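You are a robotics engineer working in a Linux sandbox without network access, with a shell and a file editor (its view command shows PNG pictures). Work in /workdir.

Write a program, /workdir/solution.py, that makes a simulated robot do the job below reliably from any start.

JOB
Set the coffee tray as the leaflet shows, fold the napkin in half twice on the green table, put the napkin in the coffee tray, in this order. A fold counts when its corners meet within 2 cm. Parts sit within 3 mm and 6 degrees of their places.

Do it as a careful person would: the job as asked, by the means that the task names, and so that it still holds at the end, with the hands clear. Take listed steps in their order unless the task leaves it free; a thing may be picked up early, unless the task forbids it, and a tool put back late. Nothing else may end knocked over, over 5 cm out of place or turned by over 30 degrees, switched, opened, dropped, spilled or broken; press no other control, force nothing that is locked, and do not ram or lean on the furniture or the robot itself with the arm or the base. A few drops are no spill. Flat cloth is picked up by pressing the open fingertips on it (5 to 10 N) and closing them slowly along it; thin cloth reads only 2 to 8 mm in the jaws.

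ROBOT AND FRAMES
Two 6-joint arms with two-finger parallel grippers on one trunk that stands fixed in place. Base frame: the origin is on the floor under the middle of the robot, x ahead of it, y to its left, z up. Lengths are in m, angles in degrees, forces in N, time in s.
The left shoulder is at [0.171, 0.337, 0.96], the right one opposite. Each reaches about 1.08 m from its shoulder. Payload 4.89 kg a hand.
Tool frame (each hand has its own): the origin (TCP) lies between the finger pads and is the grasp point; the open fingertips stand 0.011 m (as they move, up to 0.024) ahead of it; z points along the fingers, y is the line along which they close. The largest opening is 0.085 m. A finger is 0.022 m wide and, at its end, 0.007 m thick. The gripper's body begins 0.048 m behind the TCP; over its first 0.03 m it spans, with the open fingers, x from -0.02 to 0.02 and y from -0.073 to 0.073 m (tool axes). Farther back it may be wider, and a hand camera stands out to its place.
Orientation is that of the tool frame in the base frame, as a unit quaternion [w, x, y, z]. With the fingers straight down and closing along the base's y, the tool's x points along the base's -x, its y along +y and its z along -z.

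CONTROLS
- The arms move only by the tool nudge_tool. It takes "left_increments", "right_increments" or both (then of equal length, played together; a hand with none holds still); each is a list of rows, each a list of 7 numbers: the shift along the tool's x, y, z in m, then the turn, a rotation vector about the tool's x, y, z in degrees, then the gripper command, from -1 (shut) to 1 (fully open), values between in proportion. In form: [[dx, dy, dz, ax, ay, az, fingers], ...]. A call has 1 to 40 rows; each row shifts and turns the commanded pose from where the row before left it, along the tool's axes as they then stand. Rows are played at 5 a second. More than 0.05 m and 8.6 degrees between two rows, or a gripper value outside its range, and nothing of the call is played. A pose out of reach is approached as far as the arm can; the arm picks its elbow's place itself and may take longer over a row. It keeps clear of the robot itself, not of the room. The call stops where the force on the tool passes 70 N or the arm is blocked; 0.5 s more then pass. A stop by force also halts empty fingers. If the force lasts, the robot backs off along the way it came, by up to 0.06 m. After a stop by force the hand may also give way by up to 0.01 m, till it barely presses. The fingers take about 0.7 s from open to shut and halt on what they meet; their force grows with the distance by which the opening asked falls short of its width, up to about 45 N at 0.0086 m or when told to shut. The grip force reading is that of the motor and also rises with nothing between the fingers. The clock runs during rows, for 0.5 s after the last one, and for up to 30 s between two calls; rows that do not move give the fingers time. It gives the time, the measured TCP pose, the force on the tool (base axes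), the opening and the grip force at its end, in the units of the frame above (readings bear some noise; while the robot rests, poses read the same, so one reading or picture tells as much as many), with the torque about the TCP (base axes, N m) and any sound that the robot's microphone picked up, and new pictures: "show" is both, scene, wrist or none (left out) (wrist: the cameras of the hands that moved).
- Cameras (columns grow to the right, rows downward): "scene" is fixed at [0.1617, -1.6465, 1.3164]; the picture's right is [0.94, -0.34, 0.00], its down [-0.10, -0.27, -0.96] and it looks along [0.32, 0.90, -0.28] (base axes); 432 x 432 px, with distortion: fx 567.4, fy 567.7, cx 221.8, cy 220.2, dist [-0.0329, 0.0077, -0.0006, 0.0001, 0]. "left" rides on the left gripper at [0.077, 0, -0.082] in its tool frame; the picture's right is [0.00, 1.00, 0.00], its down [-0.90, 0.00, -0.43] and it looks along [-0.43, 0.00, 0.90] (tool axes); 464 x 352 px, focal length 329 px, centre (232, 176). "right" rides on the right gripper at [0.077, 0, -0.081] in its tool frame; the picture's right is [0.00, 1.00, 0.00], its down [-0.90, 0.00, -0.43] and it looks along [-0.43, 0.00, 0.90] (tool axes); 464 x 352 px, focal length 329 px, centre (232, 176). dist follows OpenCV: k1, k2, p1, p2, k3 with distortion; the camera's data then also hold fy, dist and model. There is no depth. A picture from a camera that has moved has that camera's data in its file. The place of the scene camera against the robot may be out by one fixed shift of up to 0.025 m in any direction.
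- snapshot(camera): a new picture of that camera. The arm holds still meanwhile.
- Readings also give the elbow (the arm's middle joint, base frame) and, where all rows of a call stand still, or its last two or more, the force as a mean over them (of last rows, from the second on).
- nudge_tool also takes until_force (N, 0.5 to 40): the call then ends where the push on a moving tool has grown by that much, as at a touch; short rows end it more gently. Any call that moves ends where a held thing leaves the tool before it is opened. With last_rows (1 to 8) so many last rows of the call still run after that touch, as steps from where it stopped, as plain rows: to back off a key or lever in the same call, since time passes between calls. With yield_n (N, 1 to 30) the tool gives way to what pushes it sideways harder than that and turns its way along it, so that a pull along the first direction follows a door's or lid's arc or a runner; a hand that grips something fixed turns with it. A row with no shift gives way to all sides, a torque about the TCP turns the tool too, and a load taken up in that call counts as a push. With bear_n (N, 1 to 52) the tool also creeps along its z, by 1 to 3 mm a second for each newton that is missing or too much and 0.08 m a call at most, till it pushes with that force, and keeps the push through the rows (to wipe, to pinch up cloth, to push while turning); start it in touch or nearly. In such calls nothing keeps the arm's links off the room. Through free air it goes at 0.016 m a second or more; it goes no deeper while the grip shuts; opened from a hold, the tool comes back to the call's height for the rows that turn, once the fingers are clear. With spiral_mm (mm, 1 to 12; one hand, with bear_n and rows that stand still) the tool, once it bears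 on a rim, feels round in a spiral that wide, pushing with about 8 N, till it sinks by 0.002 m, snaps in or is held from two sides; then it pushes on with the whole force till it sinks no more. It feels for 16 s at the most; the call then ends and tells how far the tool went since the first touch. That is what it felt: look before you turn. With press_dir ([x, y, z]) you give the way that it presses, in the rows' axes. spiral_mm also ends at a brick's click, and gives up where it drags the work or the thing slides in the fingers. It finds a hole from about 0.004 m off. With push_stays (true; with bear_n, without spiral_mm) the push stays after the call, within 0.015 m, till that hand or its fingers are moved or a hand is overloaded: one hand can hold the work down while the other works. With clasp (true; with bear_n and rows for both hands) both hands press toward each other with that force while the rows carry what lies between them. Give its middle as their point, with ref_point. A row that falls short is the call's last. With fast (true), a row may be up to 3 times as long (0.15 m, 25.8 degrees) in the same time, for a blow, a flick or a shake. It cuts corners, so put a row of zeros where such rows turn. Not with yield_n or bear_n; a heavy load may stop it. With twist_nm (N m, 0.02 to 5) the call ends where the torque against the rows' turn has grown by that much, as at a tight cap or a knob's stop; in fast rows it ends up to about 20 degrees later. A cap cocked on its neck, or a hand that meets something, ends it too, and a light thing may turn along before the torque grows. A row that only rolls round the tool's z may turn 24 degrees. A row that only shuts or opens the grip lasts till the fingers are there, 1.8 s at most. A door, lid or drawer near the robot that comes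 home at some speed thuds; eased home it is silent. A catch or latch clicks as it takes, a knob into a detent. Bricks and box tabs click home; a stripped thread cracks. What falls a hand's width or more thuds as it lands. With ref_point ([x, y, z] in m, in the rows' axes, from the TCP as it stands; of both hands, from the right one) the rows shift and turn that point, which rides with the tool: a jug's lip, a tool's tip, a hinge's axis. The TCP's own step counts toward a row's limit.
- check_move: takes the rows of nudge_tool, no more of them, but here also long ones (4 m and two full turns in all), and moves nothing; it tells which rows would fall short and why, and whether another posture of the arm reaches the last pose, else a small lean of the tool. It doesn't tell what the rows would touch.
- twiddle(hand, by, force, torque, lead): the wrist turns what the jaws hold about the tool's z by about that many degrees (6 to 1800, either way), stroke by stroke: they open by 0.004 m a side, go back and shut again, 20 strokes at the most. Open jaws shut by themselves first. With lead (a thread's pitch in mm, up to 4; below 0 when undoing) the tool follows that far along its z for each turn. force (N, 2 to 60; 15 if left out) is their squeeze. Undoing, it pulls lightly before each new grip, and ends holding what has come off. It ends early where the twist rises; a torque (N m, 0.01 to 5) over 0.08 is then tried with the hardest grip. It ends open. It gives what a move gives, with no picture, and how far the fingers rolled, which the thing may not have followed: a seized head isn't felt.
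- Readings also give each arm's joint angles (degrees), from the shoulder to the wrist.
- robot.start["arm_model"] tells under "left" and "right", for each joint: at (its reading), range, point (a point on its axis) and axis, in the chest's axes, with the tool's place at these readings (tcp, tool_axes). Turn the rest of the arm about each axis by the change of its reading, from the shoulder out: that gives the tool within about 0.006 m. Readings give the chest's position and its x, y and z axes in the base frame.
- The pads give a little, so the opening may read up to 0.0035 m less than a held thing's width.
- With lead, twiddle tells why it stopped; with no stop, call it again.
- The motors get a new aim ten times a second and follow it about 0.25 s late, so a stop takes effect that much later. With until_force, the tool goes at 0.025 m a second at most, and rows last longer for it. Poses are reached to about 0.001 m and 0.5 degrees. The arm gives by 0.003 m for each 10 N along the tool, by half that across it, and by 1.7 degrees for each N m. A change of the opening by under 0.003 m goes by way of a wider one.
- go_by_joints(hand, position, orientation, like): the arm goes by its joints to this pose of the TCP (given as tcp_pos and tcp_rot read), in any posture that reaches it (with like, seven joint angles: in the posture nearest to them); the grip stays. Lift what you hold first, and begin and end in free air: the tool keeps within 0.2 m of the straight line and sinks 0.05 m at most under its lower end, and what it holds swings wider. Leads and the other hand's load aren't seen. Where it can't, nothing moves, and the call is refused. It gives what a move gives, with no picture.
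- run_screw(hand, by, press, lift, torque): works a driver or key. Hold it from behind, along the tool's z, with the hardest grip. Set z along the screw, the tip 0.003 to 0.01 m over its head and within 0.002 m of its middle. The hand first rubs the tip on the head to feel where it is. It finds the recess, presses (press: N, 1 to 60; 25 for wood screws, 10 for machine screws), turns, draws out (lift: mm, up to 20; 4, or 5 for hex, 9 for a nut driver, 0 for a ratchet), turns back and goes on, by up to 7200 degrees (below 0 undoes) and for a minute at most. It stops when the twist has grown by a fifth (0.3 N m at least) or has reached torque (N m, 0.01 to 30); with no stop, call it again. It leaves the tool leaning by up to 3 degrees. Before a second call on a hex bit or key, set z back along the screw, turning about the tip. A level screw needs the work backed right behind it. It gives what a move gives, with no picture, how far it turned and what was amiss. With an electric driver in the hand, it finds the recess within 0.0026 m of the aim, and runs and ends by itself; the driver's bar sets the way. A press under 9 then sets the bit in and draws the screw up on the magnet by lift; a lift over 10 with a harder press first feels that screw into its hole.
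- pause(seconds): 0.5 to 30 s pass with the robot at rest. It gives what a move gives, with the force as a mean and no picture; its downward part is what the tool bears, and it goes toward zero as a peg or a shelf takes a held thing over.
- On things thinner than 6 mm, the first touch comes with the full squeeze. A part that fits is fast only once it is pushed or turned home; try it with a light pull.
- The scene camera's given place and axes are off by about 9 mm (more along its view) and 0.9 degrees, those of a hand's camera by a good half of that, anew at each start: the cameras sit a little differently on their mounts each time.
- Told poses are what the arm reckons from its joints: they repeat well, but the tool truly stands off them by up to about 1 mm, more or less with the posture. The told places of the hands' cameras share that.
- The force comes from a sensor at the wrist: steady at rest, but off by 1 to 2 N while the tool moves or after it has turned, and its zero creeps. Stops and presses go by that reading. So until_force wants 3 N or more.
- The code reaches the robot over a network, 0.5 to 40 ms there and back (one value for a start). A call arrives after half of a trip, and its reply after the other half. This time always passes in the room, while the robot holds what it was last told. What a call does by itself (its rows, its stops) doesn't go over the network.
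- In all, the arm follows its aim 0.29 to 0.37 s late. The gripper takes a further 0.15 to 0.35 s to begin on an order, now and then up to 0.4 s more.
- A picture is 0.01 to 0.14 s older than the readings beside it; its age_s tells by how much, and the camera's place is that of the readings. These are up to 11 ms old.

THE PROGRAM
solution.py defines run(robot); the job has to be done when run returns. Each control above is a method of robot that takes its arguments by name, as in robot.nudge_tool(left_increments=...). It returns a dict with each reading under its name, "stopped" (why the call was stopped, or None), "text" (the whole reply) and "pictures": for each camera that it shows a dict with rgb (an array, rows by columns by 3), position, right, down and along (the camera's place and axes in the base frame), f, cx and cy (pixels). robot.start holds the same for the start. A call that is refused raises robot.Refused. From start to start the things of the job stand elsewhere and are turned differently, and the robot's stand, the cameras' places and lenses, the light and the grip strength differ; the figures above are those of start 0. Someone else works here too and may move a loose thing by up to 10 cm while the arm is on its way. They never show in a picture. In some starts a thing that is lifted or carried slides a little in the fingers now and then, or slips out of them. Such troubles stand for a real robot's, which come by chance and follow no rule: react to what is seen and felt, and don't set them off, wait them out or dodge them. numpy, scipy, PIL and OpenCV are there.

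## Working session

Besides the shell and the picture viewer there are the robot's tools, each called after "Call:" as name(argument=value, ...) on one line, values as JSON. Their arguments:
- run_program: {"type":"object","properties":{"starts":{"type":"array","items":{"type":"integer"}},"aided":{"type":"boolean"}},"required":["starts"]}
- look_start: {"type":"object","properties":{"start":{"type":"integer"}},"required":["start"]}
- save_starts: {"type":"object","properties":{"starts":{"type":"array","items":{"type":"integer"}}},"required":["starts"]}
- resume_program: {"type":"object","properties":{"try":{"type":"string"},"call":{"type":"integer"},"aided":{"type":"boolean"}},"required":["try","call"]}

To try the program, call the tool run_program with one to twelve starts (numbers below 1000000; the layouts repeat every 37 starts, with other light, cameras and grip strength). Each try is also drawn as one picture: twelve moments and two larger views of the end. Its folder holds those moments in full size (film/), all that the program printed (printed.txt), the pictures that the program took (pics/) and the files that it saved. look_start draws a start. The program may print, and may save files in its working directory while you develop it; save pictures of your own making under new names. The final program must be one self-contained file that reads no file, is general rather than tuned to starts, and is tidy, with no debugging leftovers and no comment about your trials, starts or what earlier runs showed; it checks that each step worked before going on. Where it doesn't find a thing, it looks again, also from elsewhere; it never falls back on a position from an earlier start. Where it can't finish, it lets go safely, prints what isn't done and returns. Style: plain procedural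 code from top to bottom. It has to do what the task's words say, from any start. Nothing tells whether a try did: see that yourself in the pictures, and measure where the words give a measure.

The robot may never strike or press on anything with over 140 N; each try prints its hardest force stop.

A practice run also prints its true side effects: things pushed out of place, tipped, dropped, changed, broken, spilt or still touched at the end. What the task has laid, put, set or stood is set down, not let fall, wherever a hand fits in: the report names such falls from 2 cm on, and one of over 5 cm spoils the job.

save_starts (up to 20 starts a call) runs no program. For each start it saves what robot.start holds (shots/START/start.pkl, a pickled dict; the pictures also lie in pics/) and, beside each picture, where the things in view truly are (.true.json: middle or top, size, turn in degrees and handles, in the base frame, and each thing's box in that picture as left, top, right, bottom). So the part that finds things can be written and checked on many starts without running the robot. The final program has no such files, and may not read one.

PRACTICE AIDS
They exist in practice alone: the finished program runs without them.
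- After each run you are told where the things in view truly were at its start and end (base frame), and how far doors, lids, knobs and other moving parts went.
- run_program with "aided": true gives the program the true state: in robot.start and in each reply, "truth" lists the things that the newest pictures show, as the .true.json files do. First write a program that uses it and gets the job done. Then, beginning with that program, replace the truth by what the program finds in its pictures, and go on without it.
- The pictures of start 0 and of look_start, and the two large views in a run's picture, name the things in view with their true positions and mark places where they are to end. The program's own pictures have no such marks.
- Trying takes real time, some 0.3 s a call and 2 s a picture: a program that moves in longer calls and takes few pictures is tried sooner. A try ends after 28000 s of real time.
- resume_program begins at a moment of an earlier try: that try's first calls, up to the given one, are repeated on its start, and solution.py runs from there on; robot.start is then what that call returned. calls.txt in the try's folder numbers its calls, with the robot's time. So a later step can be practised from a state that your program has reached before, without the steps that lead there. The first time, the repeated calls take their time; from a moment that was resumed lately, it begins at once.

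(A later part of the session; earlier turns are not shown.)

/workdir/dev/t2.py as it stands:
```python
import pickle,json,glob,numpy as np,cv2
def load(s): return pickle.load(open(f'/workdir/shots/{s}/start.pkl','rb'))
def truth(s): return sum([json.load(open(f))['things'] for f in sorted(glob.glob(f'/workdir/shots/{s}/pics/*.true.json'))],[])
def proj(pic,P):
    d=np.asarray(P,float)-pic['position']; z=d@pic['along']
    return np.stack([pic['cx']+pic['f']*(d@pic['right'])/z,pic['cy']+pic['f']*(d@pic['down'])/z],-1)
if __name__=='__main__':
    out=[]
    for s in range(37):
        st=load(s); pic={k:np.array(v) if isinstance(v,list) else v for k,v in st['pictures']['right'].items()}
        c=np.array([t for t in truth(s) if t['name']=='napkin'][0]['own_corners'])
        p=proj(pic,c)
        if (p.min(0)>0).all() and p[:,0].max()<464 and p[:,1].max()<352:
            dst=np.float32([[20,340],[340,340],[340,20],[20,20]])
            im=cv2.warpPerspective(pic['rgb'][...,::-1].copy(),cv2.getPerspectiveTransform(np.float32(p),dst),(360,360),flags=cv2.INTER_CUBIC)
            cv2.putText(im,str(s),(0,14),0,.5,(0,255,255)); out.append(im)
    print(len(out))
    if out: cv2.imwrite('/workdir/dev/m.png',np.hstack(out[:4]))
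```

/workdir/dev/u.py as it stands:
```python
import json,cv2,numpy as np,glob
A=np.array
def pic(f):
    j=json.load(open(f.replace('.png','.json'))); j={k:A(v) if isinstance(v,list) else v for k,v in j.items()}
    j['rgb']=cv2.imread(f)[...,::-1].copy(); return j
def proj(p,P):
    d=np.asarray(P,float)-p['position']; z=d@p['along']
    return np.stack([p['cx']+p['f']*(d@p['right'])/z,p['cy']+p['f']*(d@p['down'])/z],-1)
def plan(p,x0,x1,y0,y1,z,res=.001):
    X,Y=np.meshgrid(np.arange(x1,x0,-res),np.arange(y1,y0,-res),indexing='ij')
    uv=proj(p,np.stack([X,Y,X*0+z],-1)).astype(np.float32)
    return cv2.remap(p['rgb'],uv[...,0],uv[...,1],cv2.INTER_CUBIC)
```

```bash
cd /workdir; cat src/b_vision.py src/c_survey.py
```

```text
# ------------------------------------------------------------------ vision

def make_view(hand, picture):
    """A picture with its camera, its colours relative to the table's green and the fingers masked out."""
    rgb = picture["rgb"].astype(np.float32)
    logs = np.log(cv2.GaussianBlur(rgb, (0, 0), 0.6) + 4)
    tint = np.dstack([logs[..., 0] - logs[..., 1], logs[..., 2] - logs[..., 1], logs[..., 1]])
    few = tint[::4, ::4].reshape(-1, 3)
    few = few[(few[:, 0] < -0.08) & (few[:, 0] > -0.45) & (few[:, 1] < -0.02) & (few[:, 2] > 3.8)]
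    if len(few) > 300 or hand not in state["green"]:
        state["green"][hand] = np.median(few, 0) if len(few) else np.array([-0.18, -0.15, 4.85])
    view = dict(hand=hand, rgb=rgb, tint=(tint - state["green"][hand]).astype(np.float32), f=picture["f"],
                centre=np.array([picture["cx"], picture["cy"]]), told_eye=np.array(picture["position"]),
                told_axes=np.column_stack([picture["right"], picture["down"], picture["along"]]))
    view = mounted(view, state["mount"][hand])
    position, rotation = pose(hand)
    width = opening(hand)
    hidden = np.zeros(rgb.shape[:2], np.uint8)
    for side in (1, -1):
        finger = [(x * half, side * y, z) for x in (1, -1) for half, y, z in (
            (0.011, width / 2 - 0.001, tip_lead(width)), (0.011, width / 2 + 0.009, tip_lead(width)),
            (0.014, width / 2 + 0.022, tip_lead(width) - 0.04), (0.02, 0.07, -0.05), (0.011, width / 2 - 0.001, -0.04))]
        outline = cv2.convexHull(to_pixels(view, position + finger @ rotation.T).astype(np.int32))
        cv2.fillConvexPoly(hidden, outline, 1)
    view["free"] = 1 - cv2.dilate(hidden, np.ones((7, 7), np.uint8)).astype(np.float32)
    return view


def look(hand):
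    reply = state["robot"].snapshot(camera=hand)
    dbg_picture(hand, reply)  #DBG
    return make_view(hand, reply["pictures"][hand])


def mounted(view, mount):
    """The view with its camera shifted and turned on its mount."""
    return dict(view, eye=view["told_eye"] + view["told_axes"] @ mount[:3],
                axes=view["told_axes"] @ Rotation.from_rotvec(mount[3:]).as_matrix())


def to_pixels(view, points):
    local = (np.asarray(points, float) - view["eye"]) @ view["axes"]
    return local[..., :2] / np.maximum(local[..., 2:], 0.01) * view["f"] + view["centre"]


def to_plane(view, pixels, z):
    flat = (np.asarray(pixels, float) - view["centre"]) / view["f"]
    rays = np.concatenate([flat, np.ones_like(flat[..., :1])], -1) @ view["axes"].T
    return view["eye"] + rays * (z - view["eye"][2]) / np.minimum(rays[..., 2:], -0.01)


def sample(view, image, points):
    """The image's values at a two-dimensional array of points in the room; zero outside the picture."""
    pixels = to_pixels(view, points).astype(np.float32)
    return cv2.remap(image, pixels[..., 0], pixels[..., 1], cv2.INTER_LINEAR)


def grid(centre, half, z, cell):
    steps = np.arange(-half, half + cell / 2, cell)
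    x, y = np.meshgrid(centre[0] + steps, centre[1] + steps, indexing="ij")
    return np.dstack([x, y, np.full_like(x, z)])


def ramp(values, low, high):
    return np.clip((values - low) / (high - low), 0, 1)


def colour(view, name):
    """How much each pixel has of a colour, from 0 to 1."""
    red, blue, light = np.moveaxis(view["tint"], 2, 0)
    if name == "green":
        share = ramp(red, 0.16, 0.06) * ramp(abs(blue), 0.2, 0.1)
    elif name == "white":
        share = ramp(red, 0.06, 0.16) * ramp(red, 0.42, 0.32) * ramp(abs(blue - 0.12), 0.2, 0.12)
        share *= ramp(light, -2.0, -1.6)
    elif name == "clay":
        share = ramp(red + 0.4 * blue, 0.40, 0.56) * ramp(blue, 0.06, -0.02)
    elif name == "blue":
        share = ramp(blue - 0.3 * red, 0.16, 0.32)
    elif name == "wood":
        share = ramp(red, 0.2, 0.35) * ramp(blue, -0.03, -0.13)
    else:
        share = ramp(red, 0.72, 0.88) * ramp(blue, -0.08, 0.0)
    return (share * view["free"]).astype(np.float32)


def edge_shifts(view, image, points, normals, reach):
    """How far along each normal the image falls most steeply, by how much, and whether that is in view.

    In an image of several channels any change counts as a fall.
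    """
    steps = np.linspace(-reach, reach, 25)
    across = points[:, None] + normals[:, None] * steps[:, None]
    fall = -np.diff(sample(view, image, across), axis=1)
    fall = norm(fall, 2) if fall.ndim == 3 else np.maximum(fall, 0)
    fall = cv2.GaussianBlur(fall, (7, 1), 1.2)
    peak = np.maximum(fall - 0.7 * fall.max(1, keepdims=True), 0)
    peak *= abs(np.arange(24) - fall.argmax(1)[:, None]) <= 4
    shifts = peak @ (steps[1:] + steps[:-1]) / 2 / (peak.sum(1) + 1e-9)
    return shifts, fall.max(1), sample(view, view["free"], across).min(1) > 0.9


def robust_fit(rows, values, weights, scale):
    """Least squares that lets go of values which disagree by much more than `scale`."""
    trust = weights
    for widen in (6, 3, 1.5, 1, 1):
        weighted = rows.T * trust
        fit = np.linalg.solve(weighted @ rows + 0.05 * np.eye(len(weighted)), weighted @ values)
        trust = weights / (1 + ((values - rows @ fit) / (scale * widen)) ** 2) ** 2
    return fit


def calibrate(views, centre):
    """Find how the camera sits on its mount: the napkin's pattern must agree between the views."""
    plan = grid(centre, 0.15, CLOTH_Z, 0.001)
    mount = np.zeros(6)
    for reach in (14, 6, 3):
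        placed = [mounted(view, mount) for view in views]
        flats = [sample(view, view["tint"][..., 0] * view["free"], plan) for view in placed]
        pairs = []
        for i in range(len(views)):
            for j in range(min(i, 1) if reach > 10 else i):
                here, there = [], []
                for row in range(35, 270, 25):
                    for column in range(35, 270, 25):
                        patch = flats[i][row - 20:row + 21, column - 20:column + 21]
                        if patch.std() < 0.1 or patch.min() < 0.08:
                            continue
                        window = flats[j][row - 20 - reach:row + 21 + reach, column - 20 - reach:column + 21 + reach]
                        match = cv2.matchTemplate(window, patch, cv2.TM_CCOEFF_NORMED)
                        a, b = np.unravel_index(match.argmax(), match.shape)
                        if match[a, b] < 0.93 or min(a, b) == 0 or max(a, b) == 2 * reach:
                            continue
                        shift = [k - reach + 0.5 * (m[0] - m[2]) / (m[0] - 2 * m[1] + m[2])
                                 for k, m in ((a, match[a - 1:a + 2, b]), (b, match[a, b - 1:b + 2]))]
                        here.append(plan[row, column])
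                        there.append(plan[row, column] + at_height(shift, 0) * 0.001)
                if here:
                    pairs.append((i, j, to_pixels(placed[i], here), to_pixels(placed[j], there)))

        def misfit(trial):
            tried = [mounted(view, trial) for view in views]
            gaps = [(to_plane(tried[i], a, CLOTH_Z) - to_plane(tried[j], b, CLOTH_Z))[:, :2].ravel() * 1000
                    for i, j, a, b in pairs]
            return np.concatenate(gaps + [trial * [100, 100, 100, 50, 50, 50]])

        result = least_squares(misfit, mount, loss="cauchy", f_scale=1.5 if reach > 10 else 0.5, x_scale=0.001)
        mount = result.x
    dbg("calibrated", len(result.fun), np.median(abs(result.fun)), mount[:3] * 1000, np.degrees(mount[3:]))  #DBG
    return mount if len(result.fun) > 150 and np.median(abs(result.fun)) < 0.5 else None


def rim_strength(view, kind, feet):
    """For each of some feet, how well the picture's edges run along the rims of a part that stands there."""
    height, radius = PARTS[kind]["height"], PARTS[kind]["mouth"]
    rims = [(height, radius), (0.007, PART_RADIUS) if kind == "lid" else (height, radius - 0.003)]
    points = feet[:, None] + np.concatenate([EZ * z + size * RING for z, size in rims])
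    image = np.log(cv2.GaussianBlur(view["rgb"], (0, 0), 0.8) + 12)
    reach = np.tile(RING, (2, 1)) * (0.0004 + norm(feet.mean(0) - view["eye"]) / view["f"])
    across, along = (norm(sample(view, image, points + step) - sample(view, image, points - step), 2)
                     for step in (reach, np.cross(EZ, reach)))
    seen = np.minimum(sample(view, view["free"], points + reach), sample(view, view["free"], points - reach)) > 0.99
    strength = np.tanh(np.maximum(across - along, 0) / 0.25) * seen
    facing = np.tile(RING, (2, 1)) @ direction(heading(view["eye"] - feet.mean(0))) > 0.7
    return np.sqrt(strength.sum(1) / (seen.sum(1) + 30) * strength[:, facing].mean(1))


def top_colour(view, kind, feet):
    """For each of some feet, how much of a part's colour lies where its top would be."""
    part = PARTS[kind]
    radii = {"lid": [0.018], "beaker": [0.022, 0.014]}.get(kind, [part["mouth"] - 0.002])
    ring = EZ * (0.01 if kind == "lid" else part["height"]) + np.concatenate([size * RING[::4] for size in radii])
    share = cv2.dilate(colour(view, part["colour"]), np.ones((3, 3), np.uint8))
    return np.concatenate([sample(view, share, some[:, None] + ring).mean(1)
                           for some in np.array_split(feet, len(feet) // 20000 + 1)])


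def locate(view, kind, near, half):
    """Find an upright part about a place by its rims; give its foot and how clear it is."""
    for half, cell in ((half, 0.0015), (0.0015, 0.0003)):
        feet = grid(near, half, near[2], cell).reshape(-1, 3)
        clear = rim_strength(view, kind, feet) * np.sqrt(top_colour(view, kind, feet))
        near = feet[clear.argmax()]
    return near, clear.max() * (1.25 if kind == "lid" else 1)


def is_hollow(view, top):
    """Whether a round clay top at this place is dark inside, as the open pot is and the lid is not."""
    inside = top + np.array([0.011, 0.014, 0.017])[:, None, None] * RING
    return np.percentile(sample(view, view["tint"][..., 2], inside), 25) < -0.75


def find_parts(view, kinds):
    """The parts that stand upright in a view, best first, as (clearness, kind, foot)."""
    feet = on_ground(grid(to_plane(view, view["centre"], TABLE_Z), 0.33, TABLE_Z, 0.003).reshape(-1, 3))
    feet = feet[(feet[:, 0] > state["edge"]) & (feet[:, 0] < state["edge"] + 0.55)]
    found = []
    for kind in set(kinds):
        share = top_colour(view, kind, feet)
        likely = feet[np.argsort(-share)[:min(4000, (share > 0.6).sum())]]
        strength = rim_strength(view, kind, likely) if len(likely) else []
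        for _ in range(8):
            if max(strength, default=0) < 0.15:
                break
            foot, clear = locate(view, kind, likely[strength.argmax()], 0.003)
            strength[norm((likely - foot)[:, :2], 1) < 0.03] = 0
            top = foot + EZ * (0.008 if kind == "lid" else 0.045)
            likeness = PARTS[kind]["colour"] != "clay" or is_hollow(view, top) == (kind == "sugar pot")
            if clear > 0.45 and likeness and not is_placed(foot):
                found.append((clear, kind, foot))
    return distinct(found)


def is_placed(foot):
    return any(norm((foot - in_tray(place, z))[:2]) < 0.03 and foot[2] < z + 0.03 for _, place, z in state["placed"])


def distinct(found):
    kept = []
    for clear, kind, foot in sorted(found, key=lambda entry: -entry[0]):
        if all(norm((foot - other)[:2]) > 0.04 for _, _, other in kept):
            kept.append((clear, kind, foot))
    return kept


def mosaic(views, name, plan):
    """The share of a colour at each point of a plan, over the views that see the point, and how many do."""
    seen = sum(sample(view, view["free"], plan) for view in views)
    return sum(sample(view, colour(view, name), plan) for view in views) / np.maximum(seen, 0.5), seen


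def fallen_spots(views, kind, tops):
    """Places that show a patch of a part's colour which no known part accounts for, the likeliest first."""
    plan = grid([state["edge"], 0.0], 0.9, TABLE_Z + 0.03, 0.004)
    share = mosaic(views, PARTS[kind]["colour"], plan)[0]
    patch = cv2.GaussianBlur(share, (0, 0), 2.5) - 0.7 * cv2.blur(share, (30, 30))
    patch[abs(plan[..., 0] - state["edge"] - 0.2) > 0.2] = 0
    patch[norm(plan[..., None, :2] - tops[:, :2], 3).min(2) < 0.04] = 0
    peaks = (patch > 0.45) & (patch == cv2.dilate(patch, np.ones((21, 21), np.uint8)))
    return plan[peaks][np.argsort(-patch[peaks])]


def outline_fit(view, kind, middles, axes, reach):
    """For each of some poses, how well the outline of a part in that pose bounds the part's colour."""
    height = PARTS[kind]["height"]
    heights, radii = np.transpose(CARAFE_OUTLINE if kind == "carafe" else [(0, 0.024), (height, 0.024)])
    middles, axes = middles[:, None], axes[:, None]
    toward = unit(view["eye"] - middles)
    across = unit(np.cross(axes, toward))
    facing = (axes * toward).sum(2, keepdims=True)
    levels = np.linspace(0.08, 0.92, 7)[:, None] * height
    cos, sin = RING[2:36:4, :1], RING[2:36:4, 1:2]
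    points, normals = [], []
    for side, radius in ((1, radii[-1]), (-1, radii[0])):
        points.append(middles + axes * (levels - height / 2) + side * across * np.interp(levels, heights, radii))
        normals.append(np.repeat(side * across, len(levels), 1))
        outward = side * np.sign(facing) * np.cross(axes, across)
        points.append(middles + side * axes * height / 2 + radius * (cos * across + sin * outward))
        normals.append(unit(cos * across * abs(facing) + sin * side * np.cross(toward, across)))
    points, normals = np.concatenate(points, 1), np.concatenate(normals, 1)
    image = np.dstack([view["tint"], colour(view, PARTS[kind]["colour"])])
    inner, outer = (sample(view, image, points + side * reach * normals) for side in (-1, 1))
    edge = inner[..., 3] * (np.tanh(norm((inner - outer)[..., :3], 2) / 0.3) + 1 - outer[..., 3]) / 2
    return edge.mean(1) * sample(view, image, (points + middles) / 2)[..., 3].mean(1)


def mouth_vote(view, kind, middle, axis):
    """How much a view speaks for this axis pointing to a part's mouth, which is darker inside than at its rim."""
    toward = unit(view["eye"] - middle)
    across = unit(np.cross(axis, toward))
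    ring = (RING[:, :1] * across + RING[:, 1:2] * np.cross(across, axis))[abs(RING[:, 0]) > 0.6]
    end = middle + np.sign(axis @ toward) * axis * PARTS[kind]["height"] / 2
    light = sample(view, view["tint"][..., 2], end + np.arange(0.012, 0.0255, 0.001)[:, None, None] * ring)
    darker = np.median(light[8:].max(0) - light[:7].min(0))
    return (axis @ toward) ** 3 * (darker - (0.2 if kind == "beaker" else 0.5))


def fit_fallen(views, kind, near):
    """Find a part that lies or leans about a place; give its middle, its axis and how clear it is."""
    random = np.random.default_rng(0)
    axes = unit(random.normal(size=(20000, 3)) * [1, 1, 0])
    axes[::2] = unit(axes[::2] + EZ * random.uniform(0, 3, (10000, 1)))
    middles = near + random.normal(0, 0.012, axes.shape)
    middles[:, 2] = TABLE_Z + 0.003 + PART_RADIUS * norm(axes[:, :2], 1) + PARTS[kind]["height"] / 2 * axes[:, 2]
    for spread in 0.78 ** np.arange(10):
        clear = np.mean([outline_fit(view, kind, middles, axes, max(0.003 * spread, 0.0012)) for view in views], 0)
        best = np.tile(np.argsort(-clear)[:150], 20)
        middle, axis = middles[best[0]], axes[best[0]]
        middles = middles[best] + random.normal(0, 0.004 * spread, (len(best), 3))
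        axes = unit(axes[best] + random.normal(0, 0.2 * spread, (len(best), 3)))
    if kind != "carafe" and axis[2] < 0.5 and sum(mouth_vote(view, kind, middle, axis) for view in views) < 0:
        axis = -axis
    return middle, unit(at_height(axis, 0)) if abs(axis[2]) < 0.2 else axis, clear.max()


def largest_patch(mask):
    count, labels, sizes, _ = cv2.connectedComponentsWithStats(mask.astype(np.uint8))
    return labels == 1 + sizes[1:, cv2.CC_STAT_AREA].argmax() if count > 1 else labels > 0


def box_around(points):
    """Middle, turn (within 45 degrees of straight) and sides of the smallest box round some points."""
    middle, sides, angle = cv2.minAreaRect(points[:, :2].astype(np.float32))
    quarters = round(angle / 90)
    return np.array(middle), angle - 90 * quarters, np.roll(sides, quarters)


def find_tray(views):
    """The tray's place and turn, or None."""
    plan = grid([0.9, -0.25], 0.5, TRAY_TOP_Z, 0.004)
    wood = cv2.morphologyEx(mosaic(views, "wood", plan)[0], cv2.MORPH_OPEN, np.ones((3, 3), np.uint8))
    points = plan[largest_patch(wood > 0.5)]
    if len(points) < 1500:
        return None
    middle, yaw, sides = box_around(points)
    return np.array([*middle, yaw]) if abs(sides - 2 * TRAY_HALF).max() < 0.03 else None


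def fit_tray(views, tray, first_reach=0.008):
    """Draw the tray's rim and pockets onto the pictures; give its pose and the share of the rim that fits."""
    along = np.linspace(-0.92, 0.92, 40)[:, None]
    sides = [(normal * TRAY_HALF + along * normal[::-1] * TRAY_HALF, np.tile(normal, (40, 1)))
             for normal in np.array([[1.0, 0], [-1, 0], [0, 1], [0, -1]])]
    ring = RING[::2, :2]
    pockets = [(place + POCKET_RADIUS * ring, ring) for _, place, z in LEAFLET if z == TRAY_FLOOR_Z]
    places, outward = (np.pad(np.concatenate(part), ((0, 0), (0, 1))) for part in zip(*sides, *pockets))
    on_rim = np.arange(len(places)) < 160
    for reach in (first_reach, first_reach / 2, 0.004, 0.003):
        rows, values, weights, counted = [], [], [], []
        for view in views:
            arms, normals = places @ turn(EZ, tray[2]).T, outward @ turn(EZ, tray[2]).T
            points = arms + at_height(tray, TRAY_TOP_Z)
            points[on_rim & (((view["eye"] - points) * normals).sum(1) > 0), 2] = TABLE_Z
            shifts, fall, seen = edge_shifts(view, view["rgb"], points, normals, reach)
            if reach > 0.004:
                shifts, fall, seen = edge_shifts(view, colour(view, "wood"), points, normals, reach)
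                fall = fall * 30 * on_rim
            rows.append(np.column_stack([normals[:, :2], np.cross(arms, normals)[:, 2] / 0.14]))
            values.append(shifts)
            weights.append(seen * ramp(fall, 0.6, 2.0))
            counted.append(seen & on_rim)
        rows, values, weights, counted = (np.concatenate(part) for part in (rows, values, weights, counted))
        step = robust_fit(rows, values, weights, max(reach / 5, 0.0006))
        tray = tray + step * [1, 1, np.degrees(1 / 0.14)]
    good = counted & (weights > 0.5) & (abs(values - rows @ step) < 0.0015)
    return tray, good.sum() / max(counted.sum(), 60)


def find_table_edge(views, near_y):
    """Where the green table begins in x, about this y, or None."""
    xs = np.arange(0.4, 0.95, 0.002)
    plan = np.dstack(np.broadcast_arrays(xs[None], near_y + np.linspace(-0.2, 0.2, 41)[:, None], TABLE_Z))
    green, seen = mosaic(views, "green", plan)
    rises = (green[:, 6:] > 0.8) & (green[:, :-6] < 0.2) & (seen[:, :-6] > 0.5) & (np.cumsum(green, 1)[:, :-6] < 2)
    if rises.any(1).sum() < 8:
        return None
    points = plan[:, 0].copy()
    points[:, 0] = np.median(xs[rises.argmax(1)][rises.any(1)]) + 0.004
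    fits = [edge_shifts(view, view["rgb"], points, np.tile(EX, (41, 1)), 0.008) for view in views]
    return points[0, 0] + np.median(np.concatenate([shifts[seen] for shifts, _, seen in fits]))


# ------------------------------------------------------------------ survey

def look_at(hand, target, distance, yaw=0.0, tilt=-10.0):
    """Look at a point from this distance, leaning the hand further out where the arm needs it."""
    for lean in np.arange(tilt, 40, 5.0):
        rotation = downward(yaw, lean)
        position = target - rotation @ (distance * CAMERA_ALONG + CAMERA_PLACE)
        position[2] = max(position[2], TRAVEL_Z)
        if stretch(hand, position, rotation) < REACH - 0.01:
            break
    while stretch(hand, position, rotation) > REACH - 0.01:
        position = position - 0.01 * direction(from_shoulder(hand, position))
    move({hand: way_to(hand, position, rotation, OPEN)}, step=0.048, swing=8.4, hold=1)
    return look(hand)


def cloth_mask(views, plan):
    """Where a plan shows the checked cloth."""
    cell = plan[1, 0, 0] - plan[0, 0, 0]
    red, seen = mosaic(views, "red", plan)
    bare = mosaic(views, "green", plan)[0] + mosaic(views, "wood", plan)[0]
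    near = cv2.dilate((red > 0.5).astype(np.uint8), np.ones((2 * int(0.021 / cell) + 1,) * 2, np.uint8))
    mask = (near > 0) & (bare < 0.5) & (seen > 0.5)
    return largest_patch(cv2.morphologyEx(mask.astype(np.uint8), cv2.MORPH_OPEN, np.ones((3, 3), np.uint8)))


def napkin_box(views):
    """Middle, turn and sides of the napkin, or None."""
    plan = grid([0.85, 0.0], 0.5, CLOTH_Z, 0.003)
    points = plan[cloth_mask(views, plan)]
    return box_around(points) if len(points) > 1000 else None


def survey_table():
    """Find the tray, the napkin and the table's edge, and calibrate both cameras over the napkin."""
    park("left")
    views = []
    for count, (x, y) in enumerate([(0.8, -0.3), (0.8, 0.0), (0.95, -0.15), (0.8, -0.55), (0.8, 0.2), (0.65, -0.15)]):
        views.append(look_at("right", np.array([x, y, TABLE_Z]), 0.5, tilt=-5))
        tray, box = find_tray(views), napkin_box(views)
        if count and tray is not None and box is not None and min(box[2]) > NAPKIN - 0.02:
            break
    else:
        raise RuntimeError("the tray and the spread napkin were not both found")
    middle = at_height(box[0], CLOTH_Z)
    for hand in ("right", "left"):
        park(OTHER[hand])
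        seen = []
        for shift in (0.0, 0.04, -0.04):
            for yaw, tilt, distance, aside in ((0, -10, 0.36, 0), (-60, -10, 0.3, 0), (0, -20, 0.24, 0.05),
                                               (60, -10, 0.3, 0), (90, -10, 0.3, 0), (0, 0, 0.3, -0.1)):
                target = middle + [shift - 0.05, SIDE[hand] * (0.02 - aside), 0]
                seen.append(look_at(hand, target, distance, SIDE[hand] * yaw, tilt))
            mount = calibrate(seen[-6:], middle)
            if mount is not None:
                break
        else:
            raise RuntimeError(f"the {hand} camera could not be calibrated")
        state["mount"][hand] = mount
    views = [mounted(view, state["mount"][view["hand"]]) for view in views + seen]
    state["tray"] = fit_tray(views[:2], tray, 0.02)[0]
    state["napkin"] = napkin_box(views)
    state["edge"] = find_table_edge(views, middle[1])
    dbg("survey", state["tray"], state["napkin"], state["edge"])  #DBG
    if state["edge"] is None:
        raise RuntimeError("the table's edge was not found")


def survey_parts():
    """Look over the table until all parts that are not yet in the tray are found; stand up those that have fallen."""
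    wanted = [kind for kind, _, _ in LEAFLET[len(state["placed"]):]]
    left_of_napkin = state["napkin"][0][1] + NAPKIN / 2
    found, views = [], []
    spots = [("left", 0.2, 0.12, 0), ("left", 0.2, 0.36, 0), ("left", 0.36, 0.25, 0), ("left", 0.12, 0.25, 30),
             ("left", 0.2, -0.1, -30), ("left", 0.25, 0.55, 0), ("right", 0.2, -0.2, 0), ("right", 0.2, -0.45, 0)]
    for hand, ahead, aside, yaw in spots:
        park(OTHER[hand])
        views.append(look_at(hand, np.array([state["edge"] + ahead, left_of_napkin + aside, TABLE_Z]), 0.42, yaw, -5))
        found += find_parts(views[-1], wanted)
        state["loose"], missing = [], list(wanted)
        for clear, kind, foot in distinct(found):
            if clear > CLEAR and kind in missing:
                state["loose"].append(dict(kind=kind, foot=foot))
                missing.remove(kind)
        if len(views) > 1 and not missing:
            break
    dbg_parts(state["loose"])  #DBG
    for kind in missing:
        part = dict(kind=kind)
        if recover_fallen(part, views):
            state["loose"].append(part)


def is_known(foot, but=None):
    return any(norm((foot - part["foot"])[:2]) < 0.02 for part in state["loose"] if part is not but)


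def find_again(hand, part, spot):
    """Look for a part that has slipped out of the fingers or been moved; failing that, forget where all parts were."""
    views = []
    for yaw in (0, 45):
        views.append(look_at(hand, at_height(spot, TABLE_Z), 0.36, SIDE[hand] * -yaw))
        for clear, _, foot in find_parts(views[-1], [part["kind"]]):
            if clear > CLEAR and not is_known(foot, part):
                dbg("RES found again", part["kind"], clear, foot)  #DBG
                part["foot"] = foot
                return
    if not recover_fallen(part, views):
        state["loose"] = []
```

```bash
cd /workdir; cat dev/x_p151.py dev/x_p154.py dev/x_cloth.py dev/dbg.py dev/build.py; ls runs | tail -30
```

```text
def run(robot):
    state.update(robot=robot, pose={}, green={}, loose=[], placed=[], grip={hand: PINCH for hand in SIDE}, mount={hand: np.zeros(6) for hand in SIDE},edge=.585,tray=np.array([.76,-.431,0]))
    take_reply(robot.start, {}); dbg_begin(robot)
    dbg({k:v for k,v in robot.start.items() if k not in('pictures','truth','arm_model','text')})
    old=globals()['dbg_call']
    def both(a,o):
        old(a,o); dbg('      TEXT',state['reply']['text'][:260].replace('\n',' '))
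    globals()['dbg_call']=both
    r=pinch_up()
    look('left'); look('right'); robot.snapshot(camera='scene')
def run(robot):
    state.update(robot=robot, pose={}, green={}, loose=[], placed=[], grip={hand: OPEN for hand in SIDE}, mount={hand: np.zeros(6) for hand in SIDE},edge=.585,tray=np.array([.76,-.33,0]))
    take_reply(robot.start, {}); dbg_begin(robot)
    dbg({k:v for k,v in robot.start.items() if k not in('pictures','truth','arm_model','text')}); dbg(robot.start.get('text'))
    look('right'); dbg([t for t in D['truth'] if 'carafe' in t['name']])
    robot.snapshot(camera='scene')
def run(robot):
    state.update(robot=robot, pose={}, green={}, loose=[], placed=[], grip={hand: OPEN for hand in SIDE}, mount={hand: np.zeros(6) for hand in SIDE})
    take_reply(robot.start, {}); dbg_begin(robot)
    try:
        survey_table()
        lay_in_tray(second_fold(first_fold()))
        look_at_tray(); dbg_truth('in tray')
    except Exception as e:
        import traceback; dbg('RES ERR',repr(e),[l.strip() for l in traceback.format_exc().splitlines() if 'File' in l])


# ---- development aids
import pickle as _pk, time as _time
np.set_printoptions(precision=4,suppress=True,linewidth=220)
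_LOG=open('log.txt','w'); D={'n':0,'truth':[],'views':{}}
_KIND={'coffee beaker':'beaker','sugar pot':'sugar pot','sugar pot lid':'lid','milk carafe':'carafe'}
def dbg(*a): print(*a,file=_LOG,flush=True)
def dbg_begin(robot): D['truth']=robot.start.get('truth',[]); D['aided']='truth' in robot.start; _remember()
def _remember():
    for t in D['truth']:
        if t['name']=='napkin': D['nap']=np.array(t['own_corners']); D['top']=t['top_z']; D['nap_n']=D['n']
        if t['name']=='coffee tray' and 'centre' in t: D['tray']=t
def dbg_call(asked,options):
    D['n']+=1; r=state['reply']
    for h in asked: dbg('  #%d %.1f'%(D['n'],r['time']),h,asked[h][0],'->',r[h+'_tcp_pos'],r[h+'_ft_force'],r[h+'_gripper_width'],r[h+'_grasp_force'],options or '')
    if r['stopped']: dbg('  stopped',r['stopped'][:110])
def dbg_picture(hand,reply):
    D['n']+=1; D['truth']=reply.get('truth',[]); _remember()
    D['views'][D['n']]=dict(hand=hand,pose=pose(hand),width=opening(hand),mount=state['mount'][hand].copy(),truth=D['truth'],
        state={k:_pk.loads(_pk.dumps(state[k])) for k in ('tray','edge','napkin','loose','placed') if k in state})
    _pk.dump(D['views'],open('views.pkl','wb')); dbg('  #%d picture'%D['n'],hand)
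def _near(p,kind=None):
    c=[t for t in D['truth'] if t['name'] in _KIND and kind in(None,_KIND[t['name']])]
    return min(c,key=lambda t:norm(np.array(t['centre'])-p)) if c else None
def _mm(v): return np.round(np.asarray(v)*1000,1).tolist()
def dbg_parts(parts):
    dbg('RES parts',[(p['kind'],p['foot'][:2].round(3).tolist()) for p in parts])
def dbg_found(hand,part,fit,plan):
    t=_near(part['foot'],part['kind']); D['kind']=part['kind']
    dbg('RES found',hand,part['kind'],part['foot'][:2],'fit %.2f'%fit,'plan',np.round(plan,3),'err',t and _mm((part['foot']-t['centre'])[:2]))
def dbg_held(hand,tag,goal=None,new=True):
    if not D['aided']: return
    if new: look(hand)
    p,R=pose(hand); t=_near(p,D['kind'])
    dbg('RES   ',tag,'#%d'%D['n'],'w',opening(hand),t and (_mm(R.T@(t['centre']-p)),t['tilt']),'' if goal is None or not t else _mm((t['centre']-goal)[:2]))
def dbg_seated(view,kind,foot):
    t=_near(foot,kind); dbg('RES end',kind,t and (t['centre'],t['tilt'],t['foot_top_z']),D.get('tray',{}).get('centre'),D.get('tray',{}).get('yaw'))

def _spread(c): return round(norm(c[:,None]-c[None],2).max()*1000)
def dbg_cloth(c):
    fresh=D.get('nap_n',-9)>=D['n']-1; o=np.array([state['edge'],0,.74])
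    dbg('RES cloth #%d'%D['n'],None if c is None else (_i((c-o)[:,:2]),_i(cloth_sides(c))),
        'true',(((D['nap']-o)*1000).round().astype(int).tolist(),_spread(D['nap']),D['top']) if fresh else None)
def dbg_truth(tag):
    if not D['aided']: return
    if tag!='in tray':
        r=state['robot'].snapshot(camera='scene'); D['n']+=1; D['truth']=r.get('truth',[]); _remember()
    dbg('RES',tag,'#%d'%D['n'],((D['nap']-in_tray(RECESS,.746))*1000).round().astype(int).tolist(),_spread(D['nap']),D['top'],'' if D['nap_n']==D['n'] else 'stale')
def _i(a): return np.nan_to_num(np.asarray(a)*1000,nan=999).round().astype(int).tolist()
def dbg_rel(tag,o):
    r=state['robot'].snapshot(camera='scene'); D['n']+=1; D['truth']=r.get('truth',[]); _remember()
    dbg('RES',tag,_i(D['nap']-o),'' if D['nap_n']==D['n'] else 'stale')
IDS={(0.5523, -0.246): 0, (0.6572, -0.385): 1, (0.6265, -0.2343): 2, (0.6815, -0.3575): 3, (0.6448, -0.2356): 4, (0.6336, -0.2666): 5, (0.542, -0.1447): 6, (0.6158, -0.2359): 7, (0.5828, -0.1663): 8, (0.5876, -0.194): 9, (0.6609, -0.2656): 10, (0.6454, -0.1944): 11, (0.6752, -0.2921): 12, (0.645, -0.2354): 13, (0.5842, -0.2042): 14, (0.5387, -0.1545): 15, (0.588, -0.332): 16, (0.5441, -0.133): 17, (0.5315, -0.1784): 18, (0.5646, -0.2626): 19, (0.5353, -0.1655): 20, (0.5381, -0.1537): 21, (0.6937, -0.31): 22, (0.63, -0.2148): 23, (0.5972, -0.2542): 24, (0.6322, -0.3187): 25, (0.6168, -0.294): 26, (0.537, -0.1611): 27, (0.531, -0.1809): 28, (0.5317, -0.1767): 29, (0.5322, -0.1769): 30, (0.5543, -0.0863): 31, (0.6037, -0.2195): 32, (0.652, -0.1646): 33, (0.6828, -0.2748): 34, (0.6146, -0.1618): 35, (0.6028, -0.176): 36}
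def start_id(): 
    p=np.array(state['robot'].start['right_tcp_pos'][:2]); return IDS[min(IDS,key=lambda k:norm(np.array(k)-p))]
def dbg_side(): dbg_truth('low')
import sys,glob,re
# build.py [dbg] [extra files]: writes solution.py
dbg='dbg' in sys.argv[1:]
src=''.join(open(f).read() for f in sorted(glob.glob('/workdir/src/*.py')))
if dbg:
    src+=open('/workdir/dev/dbg.py').read()
    for f in sys.argv[2:]: src+='\n'+open(f).read()
else: src=''.join(l for l in src.splitlines(True) if '#DBG' not in l)
open('/workdir/solution.py','w').write(src); compile(src,'solution.py','exec'); print(len(src.splitlines()),'lines')
045_start22
046_start22
047_start22
048_start22
049_start13
049_start17
049_start2
049_start20
049_start22
049_start28
049_start31
049_start33
049_start34
049_start35
049_start4
049_start7
050_start149
050_start150
050_start151
050_start152
050_start154
050_start155
050_start156
050_start157
050_start158
050_start159
050_start160
050_start162
051_start151
052_start154
```

```bash
cd /workdir; cat runs/051_start151/log.txt | cut -c1-420 | head -40; sed -n 195,230p runs/050_start151/calls.txt | cut -c1-220
```

```text
{'stopped': None, 'time': 426.5, 'left_tcp_pos': [0.8087, 0.0267, 0.9105], 'left_tcp_rot': [-0.001, 0.729, -0.685, -0.001], 'left_ft_force': [4.2, 3.0, 19.6], 'left_moment': [-0.57, 0.65, 0.06], 'left_gripper_width': 0.0464, 'left_grasp_force': 0.0, 'left_joint angles': [18.6, 54.7, 0.0, 43.0, 97.6, 90.1, 112.2], 'left_elbow': [0.3869, 0.3031, 1.2048], 'right_tcp_pos': [0.8258, -0.2455, 0.9097], 'right_tcp_rot': [-0.
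  #1 429.1 left [0.8087 0.0267 0.7661] -> [0.8098, 0.0262, 0.7669] [4.0, 2.0, 19.7] 0.0464 0.0 
  #1 429.1 right [ 0.8258 -0.2455  0.7661] -> [0.8262, -0.2454, 0.7665] [1.5, -1.3, -0.9] 0.0456 0.1 
      TEXT time: 429.1 left_tcp_pos: [0.8098, 0.0262, 0.7669] left_tcp_rot: [-0.001, 0.728, -0.685, -0.001] left_ft_force: [4.0, 2.0, 19.7] left_moment: [-0.44, 0.61, 0.07] left_gripper_width: 0.0464 left_grasp_force: 0.0 left_joint angles: [18.6, 61.9, 0.0, 50.8, 112.6,
  #2 430.8 left [0.8091 0.0265 0.7664] -> [0.8091, 0.0262, 0.7725] [4.5, 2.4, 19.9] 0.0464 0.2 {'bear_n': 15.25}
  #2 430.8 right [ 0.8259 -0.2455  0.7663] -> [0.827, -0.2453, 0.7629] [-1.4, -1.8, 14.4] 0.0467 3.7 {'bear_n': 15.25}
      TEXT time: 430.8 left_tcp_pos: [0.8091, 0.0262, 0.7725] left_tcp_rot: [-0.001, 0.728, -0.685, -0.001] left_ft_force: [4.5, 2.4, 19.9] left_mean force: [4.41, 2.38, 19.5] left_moment: [-0.5, 0.67, 0.05] left_gripper_width: 0.0464 left_grasp_force: 0.2 left_joint ang
  #3 435.5 left [0.8091 0.0262 0.7725] -> [0.8092, 0.0266, 0.7893] [4.0, 2.2, 19.2] 0.0 35.3 {'bear_n': 15.25}
  #3 435.5 right [ 0.827  -0.2453  0.7629] -> [0.8274, -0.245, 0.7655] [-1.3, -1.8, 14.1] 0.0021 44.0 {'bear_n': 15.25}
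      TEXT time: 435.5 left_tcp_pos: [0.8092, 0.0266, 0.7893] left_tcp_rot: [-0.001, 0.728, -0.685, 0.001] left_ft_force: [4.0, 2.2, 19.2] left_mean force: [4.39, 2.42, 19.25] left_moment: [-0.45, 0.6, 0.05] left_gripper_width: 0.0 left_grasp_force: 35.3 left_joint angle
  #4 437.0 left [0.8092 0.0266 0.7918] -> [0.8089, 0.0265, 0.7918] [4.3, 2.4, 19.2] 0.0 35.6 
  #4 437.0 right [ 0.8274 -0.245   0.768 ] -> [0.8274, -0.245, 0.7655] [0.3, -1.6, 10.2] 0.0021 44.5 
      TEXT time: 437.0 left_tcp_pos: [0.8089, 0.0265, 0.7918] left_tcp_rot: [0.0, 0.728, -0.685, 0.0] left_ft_force: [4.3, 2.4, 19.2] left_mean force: [4.33, 2.51, 19.09] left_moment: [-0.48, 0.65, 0.05] left_gripper_width: 0.0 left_grasp_force: 35.6 left_joint angles: [
  #5 438.9 left [0.8091 0.0266 0.8038] -> [0.8094, 0.0261, 0.8029] [4.3, 2.2, 19.2] 0.0 35.5 
  #5 438.9 right [ 0.8274 -0.245   0.7775] -> [0.8261, -0.245, 0.7714] [0.8, -1.5, -1.6] 0.0021 43.6 
      TEXT time: 438.9 left_tcp_pos: [0.8094, 0.0261, 0.8029] left_tcp_rot: [0.0, 0.728, -0.685, 0.0] left_ft_force: [4.3, 2.2, 19.2] left_moment: [-0.45, 0.65, 0.06] left_gripper_width: 0.0 left_grasp_force: 35.5 left_joint angles: [18.6, 59.5, 0.0, 49.9, 109.5, 90.0, 1
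RES pinch [0.0, 0.0021]
  #6 picture left
  #7 picture right
195 404.2 s nudge_tool
196 404.2 s snapshot
197 407.7 s nudge_tool
198 410.3 s nudge_tool
199 411.8 s nudge_tool
200 413.6 s nudge_tool
201 415.4 s nudge_tool
202 415.5 s snapshot
203 417.9 s nudge_tool
204 417.9 s snapshot
205 421.3 s nudge_tool
206 426.4 s nudge_tool
207 426.5 s snapshot
208 426.5 s snapshot
209 429.2 s nudge_tool
210 431.0 s nudge_tool
211 434.5 s nudge_tool
212 436.0 s nudge_tool
213 437.9 s nudge_tool
214 440.6 s nudge_tool
215 441.9 s nudge_tool
216 445.6 s nudge_tool
217 448.7 s nudge_tool
218 448.8 s snapshot
219 450.4 s nudge_tool
220 450.4 s snapshot
221 452.6 s nudge_tool
222 452.6 s snapshot
223 453.9 s nudge_tool
224 457.0 s nudge_tool
```

```bash
cd /workdir; cat runs/052_start154/log.txt | cut -c1-900 | head; sed -n 100,135p runs/050_start154/calls.txt | cut -c1-200; cat runs/050_start154/printed.txt
```

```text
{'stopped': None, 'time': 243.6, 'left_tcp_pos': [0.5026, 0.6188, 1.0], 'left_tcp_rot': [-0.002, 0.003, 1.0, -0.002], 'left_ft_force': [-0.4, 1.2, -0.6], 'left_moment': [-0.18, -0.06, 0.02], 'left_gripper_width': 0.0851, 'left_grasp_force': 0.0, 'left_joint angles': [-40.2, 0.3, 0.0, 111.0, 111.1, 90.0, -40.5], 'left_elbow': [0.0661, 0.416, 1.385], 'right_tcp_pos': [0.6143, 0.2776, 0.8679], 'right_tcp_rot': [0.001, 0.715, -0.699, 0.002], 'right_ft_force': [-0.4, 0.5, -0.7], 'right_moment': [-0.08, -0.06, -0.02], 'right_gripper_width': 0.0363, 'right_grasp_force': 0.1, 'right_joint angles': [42.9, 66.4, 0.0, 26.5, 92.9, 90.2, -48.3], 'right_elbow': [0.3399, -0.1498, 1.13], "right joints allow a turn about the tool's z of": [220.0, -120.0], 'chest position': [-0.0, -0.0, 0.9601], 'chest axes': [[1.0, 0.0, 0.0], [0.0, 1.0, 0.0], [0.0, 0.0, 1.0]]}
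time: 243.6
left_tcp_pos: [0.5026, 0.6188, 1.0]
left_tcp_rot: [-0.002, 0.003, 1.0, -0.002]
left_ft_force: [-0.4, 1.2, -0.6]
left_moment: [-0.18, -0.06, 0.02]
left_gripper_width: 0.0851
left_grasp_force: 0.0
left_joint angles: [-40.2, 0.3, 0.0, 111.0, 111.1, 90.0, -40.5]
left_elbow: [0.0661, 0.416, 1.385]
100 191.9 s nudge_tool
101 193.3 s nudge_tool
102 194.9 s nudge_tool
103 196.5 s nudge_tool
104 196.5 s snapshot
105 198.9 s nudge_tool
106 202.4 s nudge_tool
107 202.5 s snapshot
108 204.5 s nudge_tool
109 208.2 s nudge_tool
110 210.4 s nudge_tool
111 212.2 s nudge_tool
112 212.3 s snapshot
113 216.9 s nudge_tool
114 217.0 s snapshot
115 219.8 s nudge_tool
116 221.4 s nudge_tool
117 222.8 s nudge_tool
118 223.9 s nudge_tool
119 227.2 s nudge_tool
120 232.9 s nudge_tool
121 232.9 s snapshot
122 234.9 s nudge_tool
123 238.5 s nudge_tool
124 241.2 s nudge_tool
125 243.6 s nudge_tool
126 245.4 s nudge_tool
127 246.9 s nudge_tool
128 248.3 s nudge_tool
129 251.4 s nudge_tool
130 251.4 s snapshot
131 253.5 s nudge_tool
132 253.6 s snapshot
133 258.1 s nudge_tool
134 262.2 s nudge_tool
135 262.2 s snapshot
Stopped because the fallen carafe cannot be reached. Not done: set the coffee tray, fold the napkin twice, lay the napkin in the tray.
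```

```bash
cd /workdir; cat dev/off.py; echo ----; cat dev/cases.py | head -60; ls shots | tr '\n' ' '; grep -l relay_spot dev/*.py; grep -h "LOST\|SLID" runs/0[2-4]*/log.txt | cut -c1-150 | head -50
```

```text
# offline use of the sources
import sys,glob,json,pickle; sys.path.insert(0,'/workdir/dev')
exec(''.join(open(f).read() for f in sorted(glob.glob('/workdir/src/*.py'))))
from u import pic
from t2 import truth,load
A=np.array
np.set_printoptions(precision=4,suppress=True,linewidth=200)
VERB=[False]
def dbg(*a):
    if VERB[0]: print(*a)
def dbg_call(*a): pass
def dbg_picture(*a): pass
def reset(): state.clear(); state.update(green={},mount={h:np.zeros(6) for h in SIDE},pose={},reply={},grip={})
reset()
CAX=A([[0,1,0],[-.9037,0,-.4282],[-.4282,0,.9037]]).T
def vw(f,w=.085):
    p=pic(f); h='left' if 'left' in f.split('/')[-1] else 'right'
    R=np.column_stack([p['right'],p['down'],p['along']])@CAX.T
    state['pose'][h]=p['position']-R@A([.0775,0,-.0815]),R; state['reply'][h+'_gripper_width']=w
    return make_view(h,p)
KIND={'coffee beaker':'beaker','sugar pot':'sugar pot','sugar pot lid':'lid','milk carafe':'carafe'}
def draw(v,P,im,c=(0,255,255),k=1):
    for q in to_pixels(v,P).reshape(-1,2): cv2.circle(im,tuple(((q+.5)*k*8-4).astype(int).tolist()),4,c,-1,cv2.LINE_AA,3)
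def runviews(run):
    V=pickle.load(open(run+'/views.pkl','rb')); fs=[f for f in sorted(glob.glob(run+'/pics/*.png'),key=lambda f:int(f.split('/')[-1].split('_')[0])) if '/000_' not in f and 'scene' not in f]
    assert len(fs)==len(V),(len(fs),len(V))
    for (n,d),f in zip(V.items(),fs): d['file']=f
    return V
def rv(d,mount=None):
    h=d['hand']; state['pose'][h]=d['pose']; state['reply'][h+'_gripper_width']=d['width']; state['mount'][h]=d['mount'] if mount is None else mount; state.update(d['state'])
    return make_view(h,pic(d['file']))
def sheet(ims,cols,sc=1,out='/workdir/dev/m.png'):
    ims=[cv2.resize(i,None,fx=sc,fy=sc,interpolation=cv2.INTER_AREA if sc<1 else cv2.INTER_CUBIC) for i in ims]
    while len(ims)%cols: ims.append(ims[0]*0)
    cv2.imwrite(out,np.vstack([np.hstack(ims[i:i+cols]) for i in range(0,len(ims),cols)]))
def bgr(v,t=None):
    im=np.uint8(v['rgb'][...,::-1]).copy()
    if t is not None: cv2.putText(im,str(t),(3,18),0,.65,(0,255,255),2)
    return im
----
exec(open('/workdir/dev/off.py').read())
def cases(pat='runs/034_start*'):
    out=[]
    for r in sorted(glob.glob('/workdir/'+pat)):
        V=runviews(r)
        for l in open(r+'/log.txt'):
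            if l.startswith('RES CASE'):
                kind,hand,n0,n1,foot,c,tilt=eval(l[9:])
                out.append(dict(run=r.split('start')[-1],kind=kind,hand=hand,foot=A(foot),c=A(c),tilt=tilt,ds=[V[k] for k in V if n0<k<=n1]))
    return out
0 1 10 11 12 13 14 15 16 17 18 19 2 20 21 22 23 24 25 26 27 28 29 3 30 31 32 33 34 35 36 4 5 6 7 8 9 dev/solution_037.py
dev/solution_039.py
dev/solution_050.py
dev/t8.py
RES LOST sugar pot stopped in row 7 (left hand): the held thing left the tool; the commanded pose is now the measured one
RES LOST beaker stopped in row 5 (left hand): the held thing left the tool; the commanded pose is now the measured one
RES LOST beaker stopped in row 8 (left hand): the held thing left the tool; the commanded pose is now the measured one
RES LOST sugar pot stopped in row 7 (left hand): the held thing left the tool; the commanded pose is now the measured one
RES SLID beaker None
RES SLID beaker None
RES SLID beaker None
RES SLID lid None
RES 2 beaker tilt 0 mode 2 H 0.033 w 0.0471 0.0422 f 12.2 drop 34 part tilt 0 LOST lift 2.5s off [1.4, 1.5]
RES 19 beaker tilt 0 mode 1 H 0.033 w 0.0479 0.0376 f 19.6 drop 35 part tilt 0 LOST carry 3.9s off [1.7, -4.3]
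RES 13 beaker tilt 0 mode 0 H 0.033 w 0.0475 0.0 f 28.0 drop 34 part tilt 1 LOST carry 4.5s off [16.0, -43.2]
RES 0 beaker tilt 0 mode 0 H 0.033 w 0.0479 0.0 f 36.2 drop 36 part tilt 0 LOST carry 3.9s off [14.6, -22.8]
RES 19 beaker tilt 0 mode 1 H 0.033 w 0.0465 0.0399 f 36.0 drop 34 part tilt 0 LOST carry 2.3s off [1.8, 3.5]
RES 4 sugar pot tilt 0 mode 1 H 0.053 w 0.0481 0.0375 f 20.5 drop 52 part tilt 0 LOST lift 1.9s off [-0.1, 0.1]
RES 6 beaker tilt 0 mode 1 H 0.033 w 0.0481 0.0373 f 19.8 drop 34 part tilt 0 LOST lift 2.7s off [0.8, 1.8]
RES 23 lid tilt 0 mode 2 H 0.053 w 0.0173 0.0105 f 17.6 drop 52 part tilt 132 LOST carry 4.5s off [55.7, 77.1]
RES 8 beaker tilt 0 mode 0 H 0.033 w 0.0481 0.0 f 19.5 drop 37 part tilt 0 LOST carry 4.0s off [-10.2, 20.4]
RES 9 carafe tilt 0 mode 1 H 0.053 w 0.0471 0.0372 f 18.9 drop 51 part tilt 5 LOST carry 2.3s off [4.9, -4.1]
RES 23 lid tilt 0 mode 2 H 0.053 w 0.0173 0.0091 f 13.8 drop 52 part tilt 0 LOST carry 4.2s off [66.0, -9.1]
RES LOST beaker [0.731 0.297 0.782] None
RES LOST sugar pot [0.8081 0.0307 0.7833] stopped in row 14 (right hand): the held thing left the tool; the commanded pose is now the measured one
RES LOST sugar pot [0.7149 0.3243 0.7819] None
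RES LOST beaker [0.7338 0.0328 0.7833] stopped in row 15 (right hand): the held thing left the tool; the commanded pose is now the measured one
RES LOST beaker [0.7317 0.2967 0.782 ] None
RES LOST sugar pot [ 0.6789 -0.0597  0.7819] stopped in row 11 (right hand): the held thing left the tool; the commanded pose is now the measured one
RES LOST beaker [0.847  0.2005 0.7823] stopped in row 3 (left hand): the held thing left the tool; the commanded pose is now the measured one
RES LOST beaker [0.645  0.1279 0.7817] stopped in row 3 (right hand): the held thing left the tool; the commanded pose is now the measured one
RES LOST beaker [0.6665 0.093  0.7816] stopped in row 16 (right hand): the held thing left the tool; the commanded pose is now the measured one
RES LOST beaker [ 0.6946 -0.1924  0.7812] stopped in row 24 (right hand): the held thing left the tool; the commanded pose is now the measured one
RES LOST carafe [0.7591 0.2406 0.7818] None
RES LOST beaker [0.7361 0.0559 0.7822] stopped in row 8 (right hand): the held thing left the tool; the commanded pose is now the measured one
```

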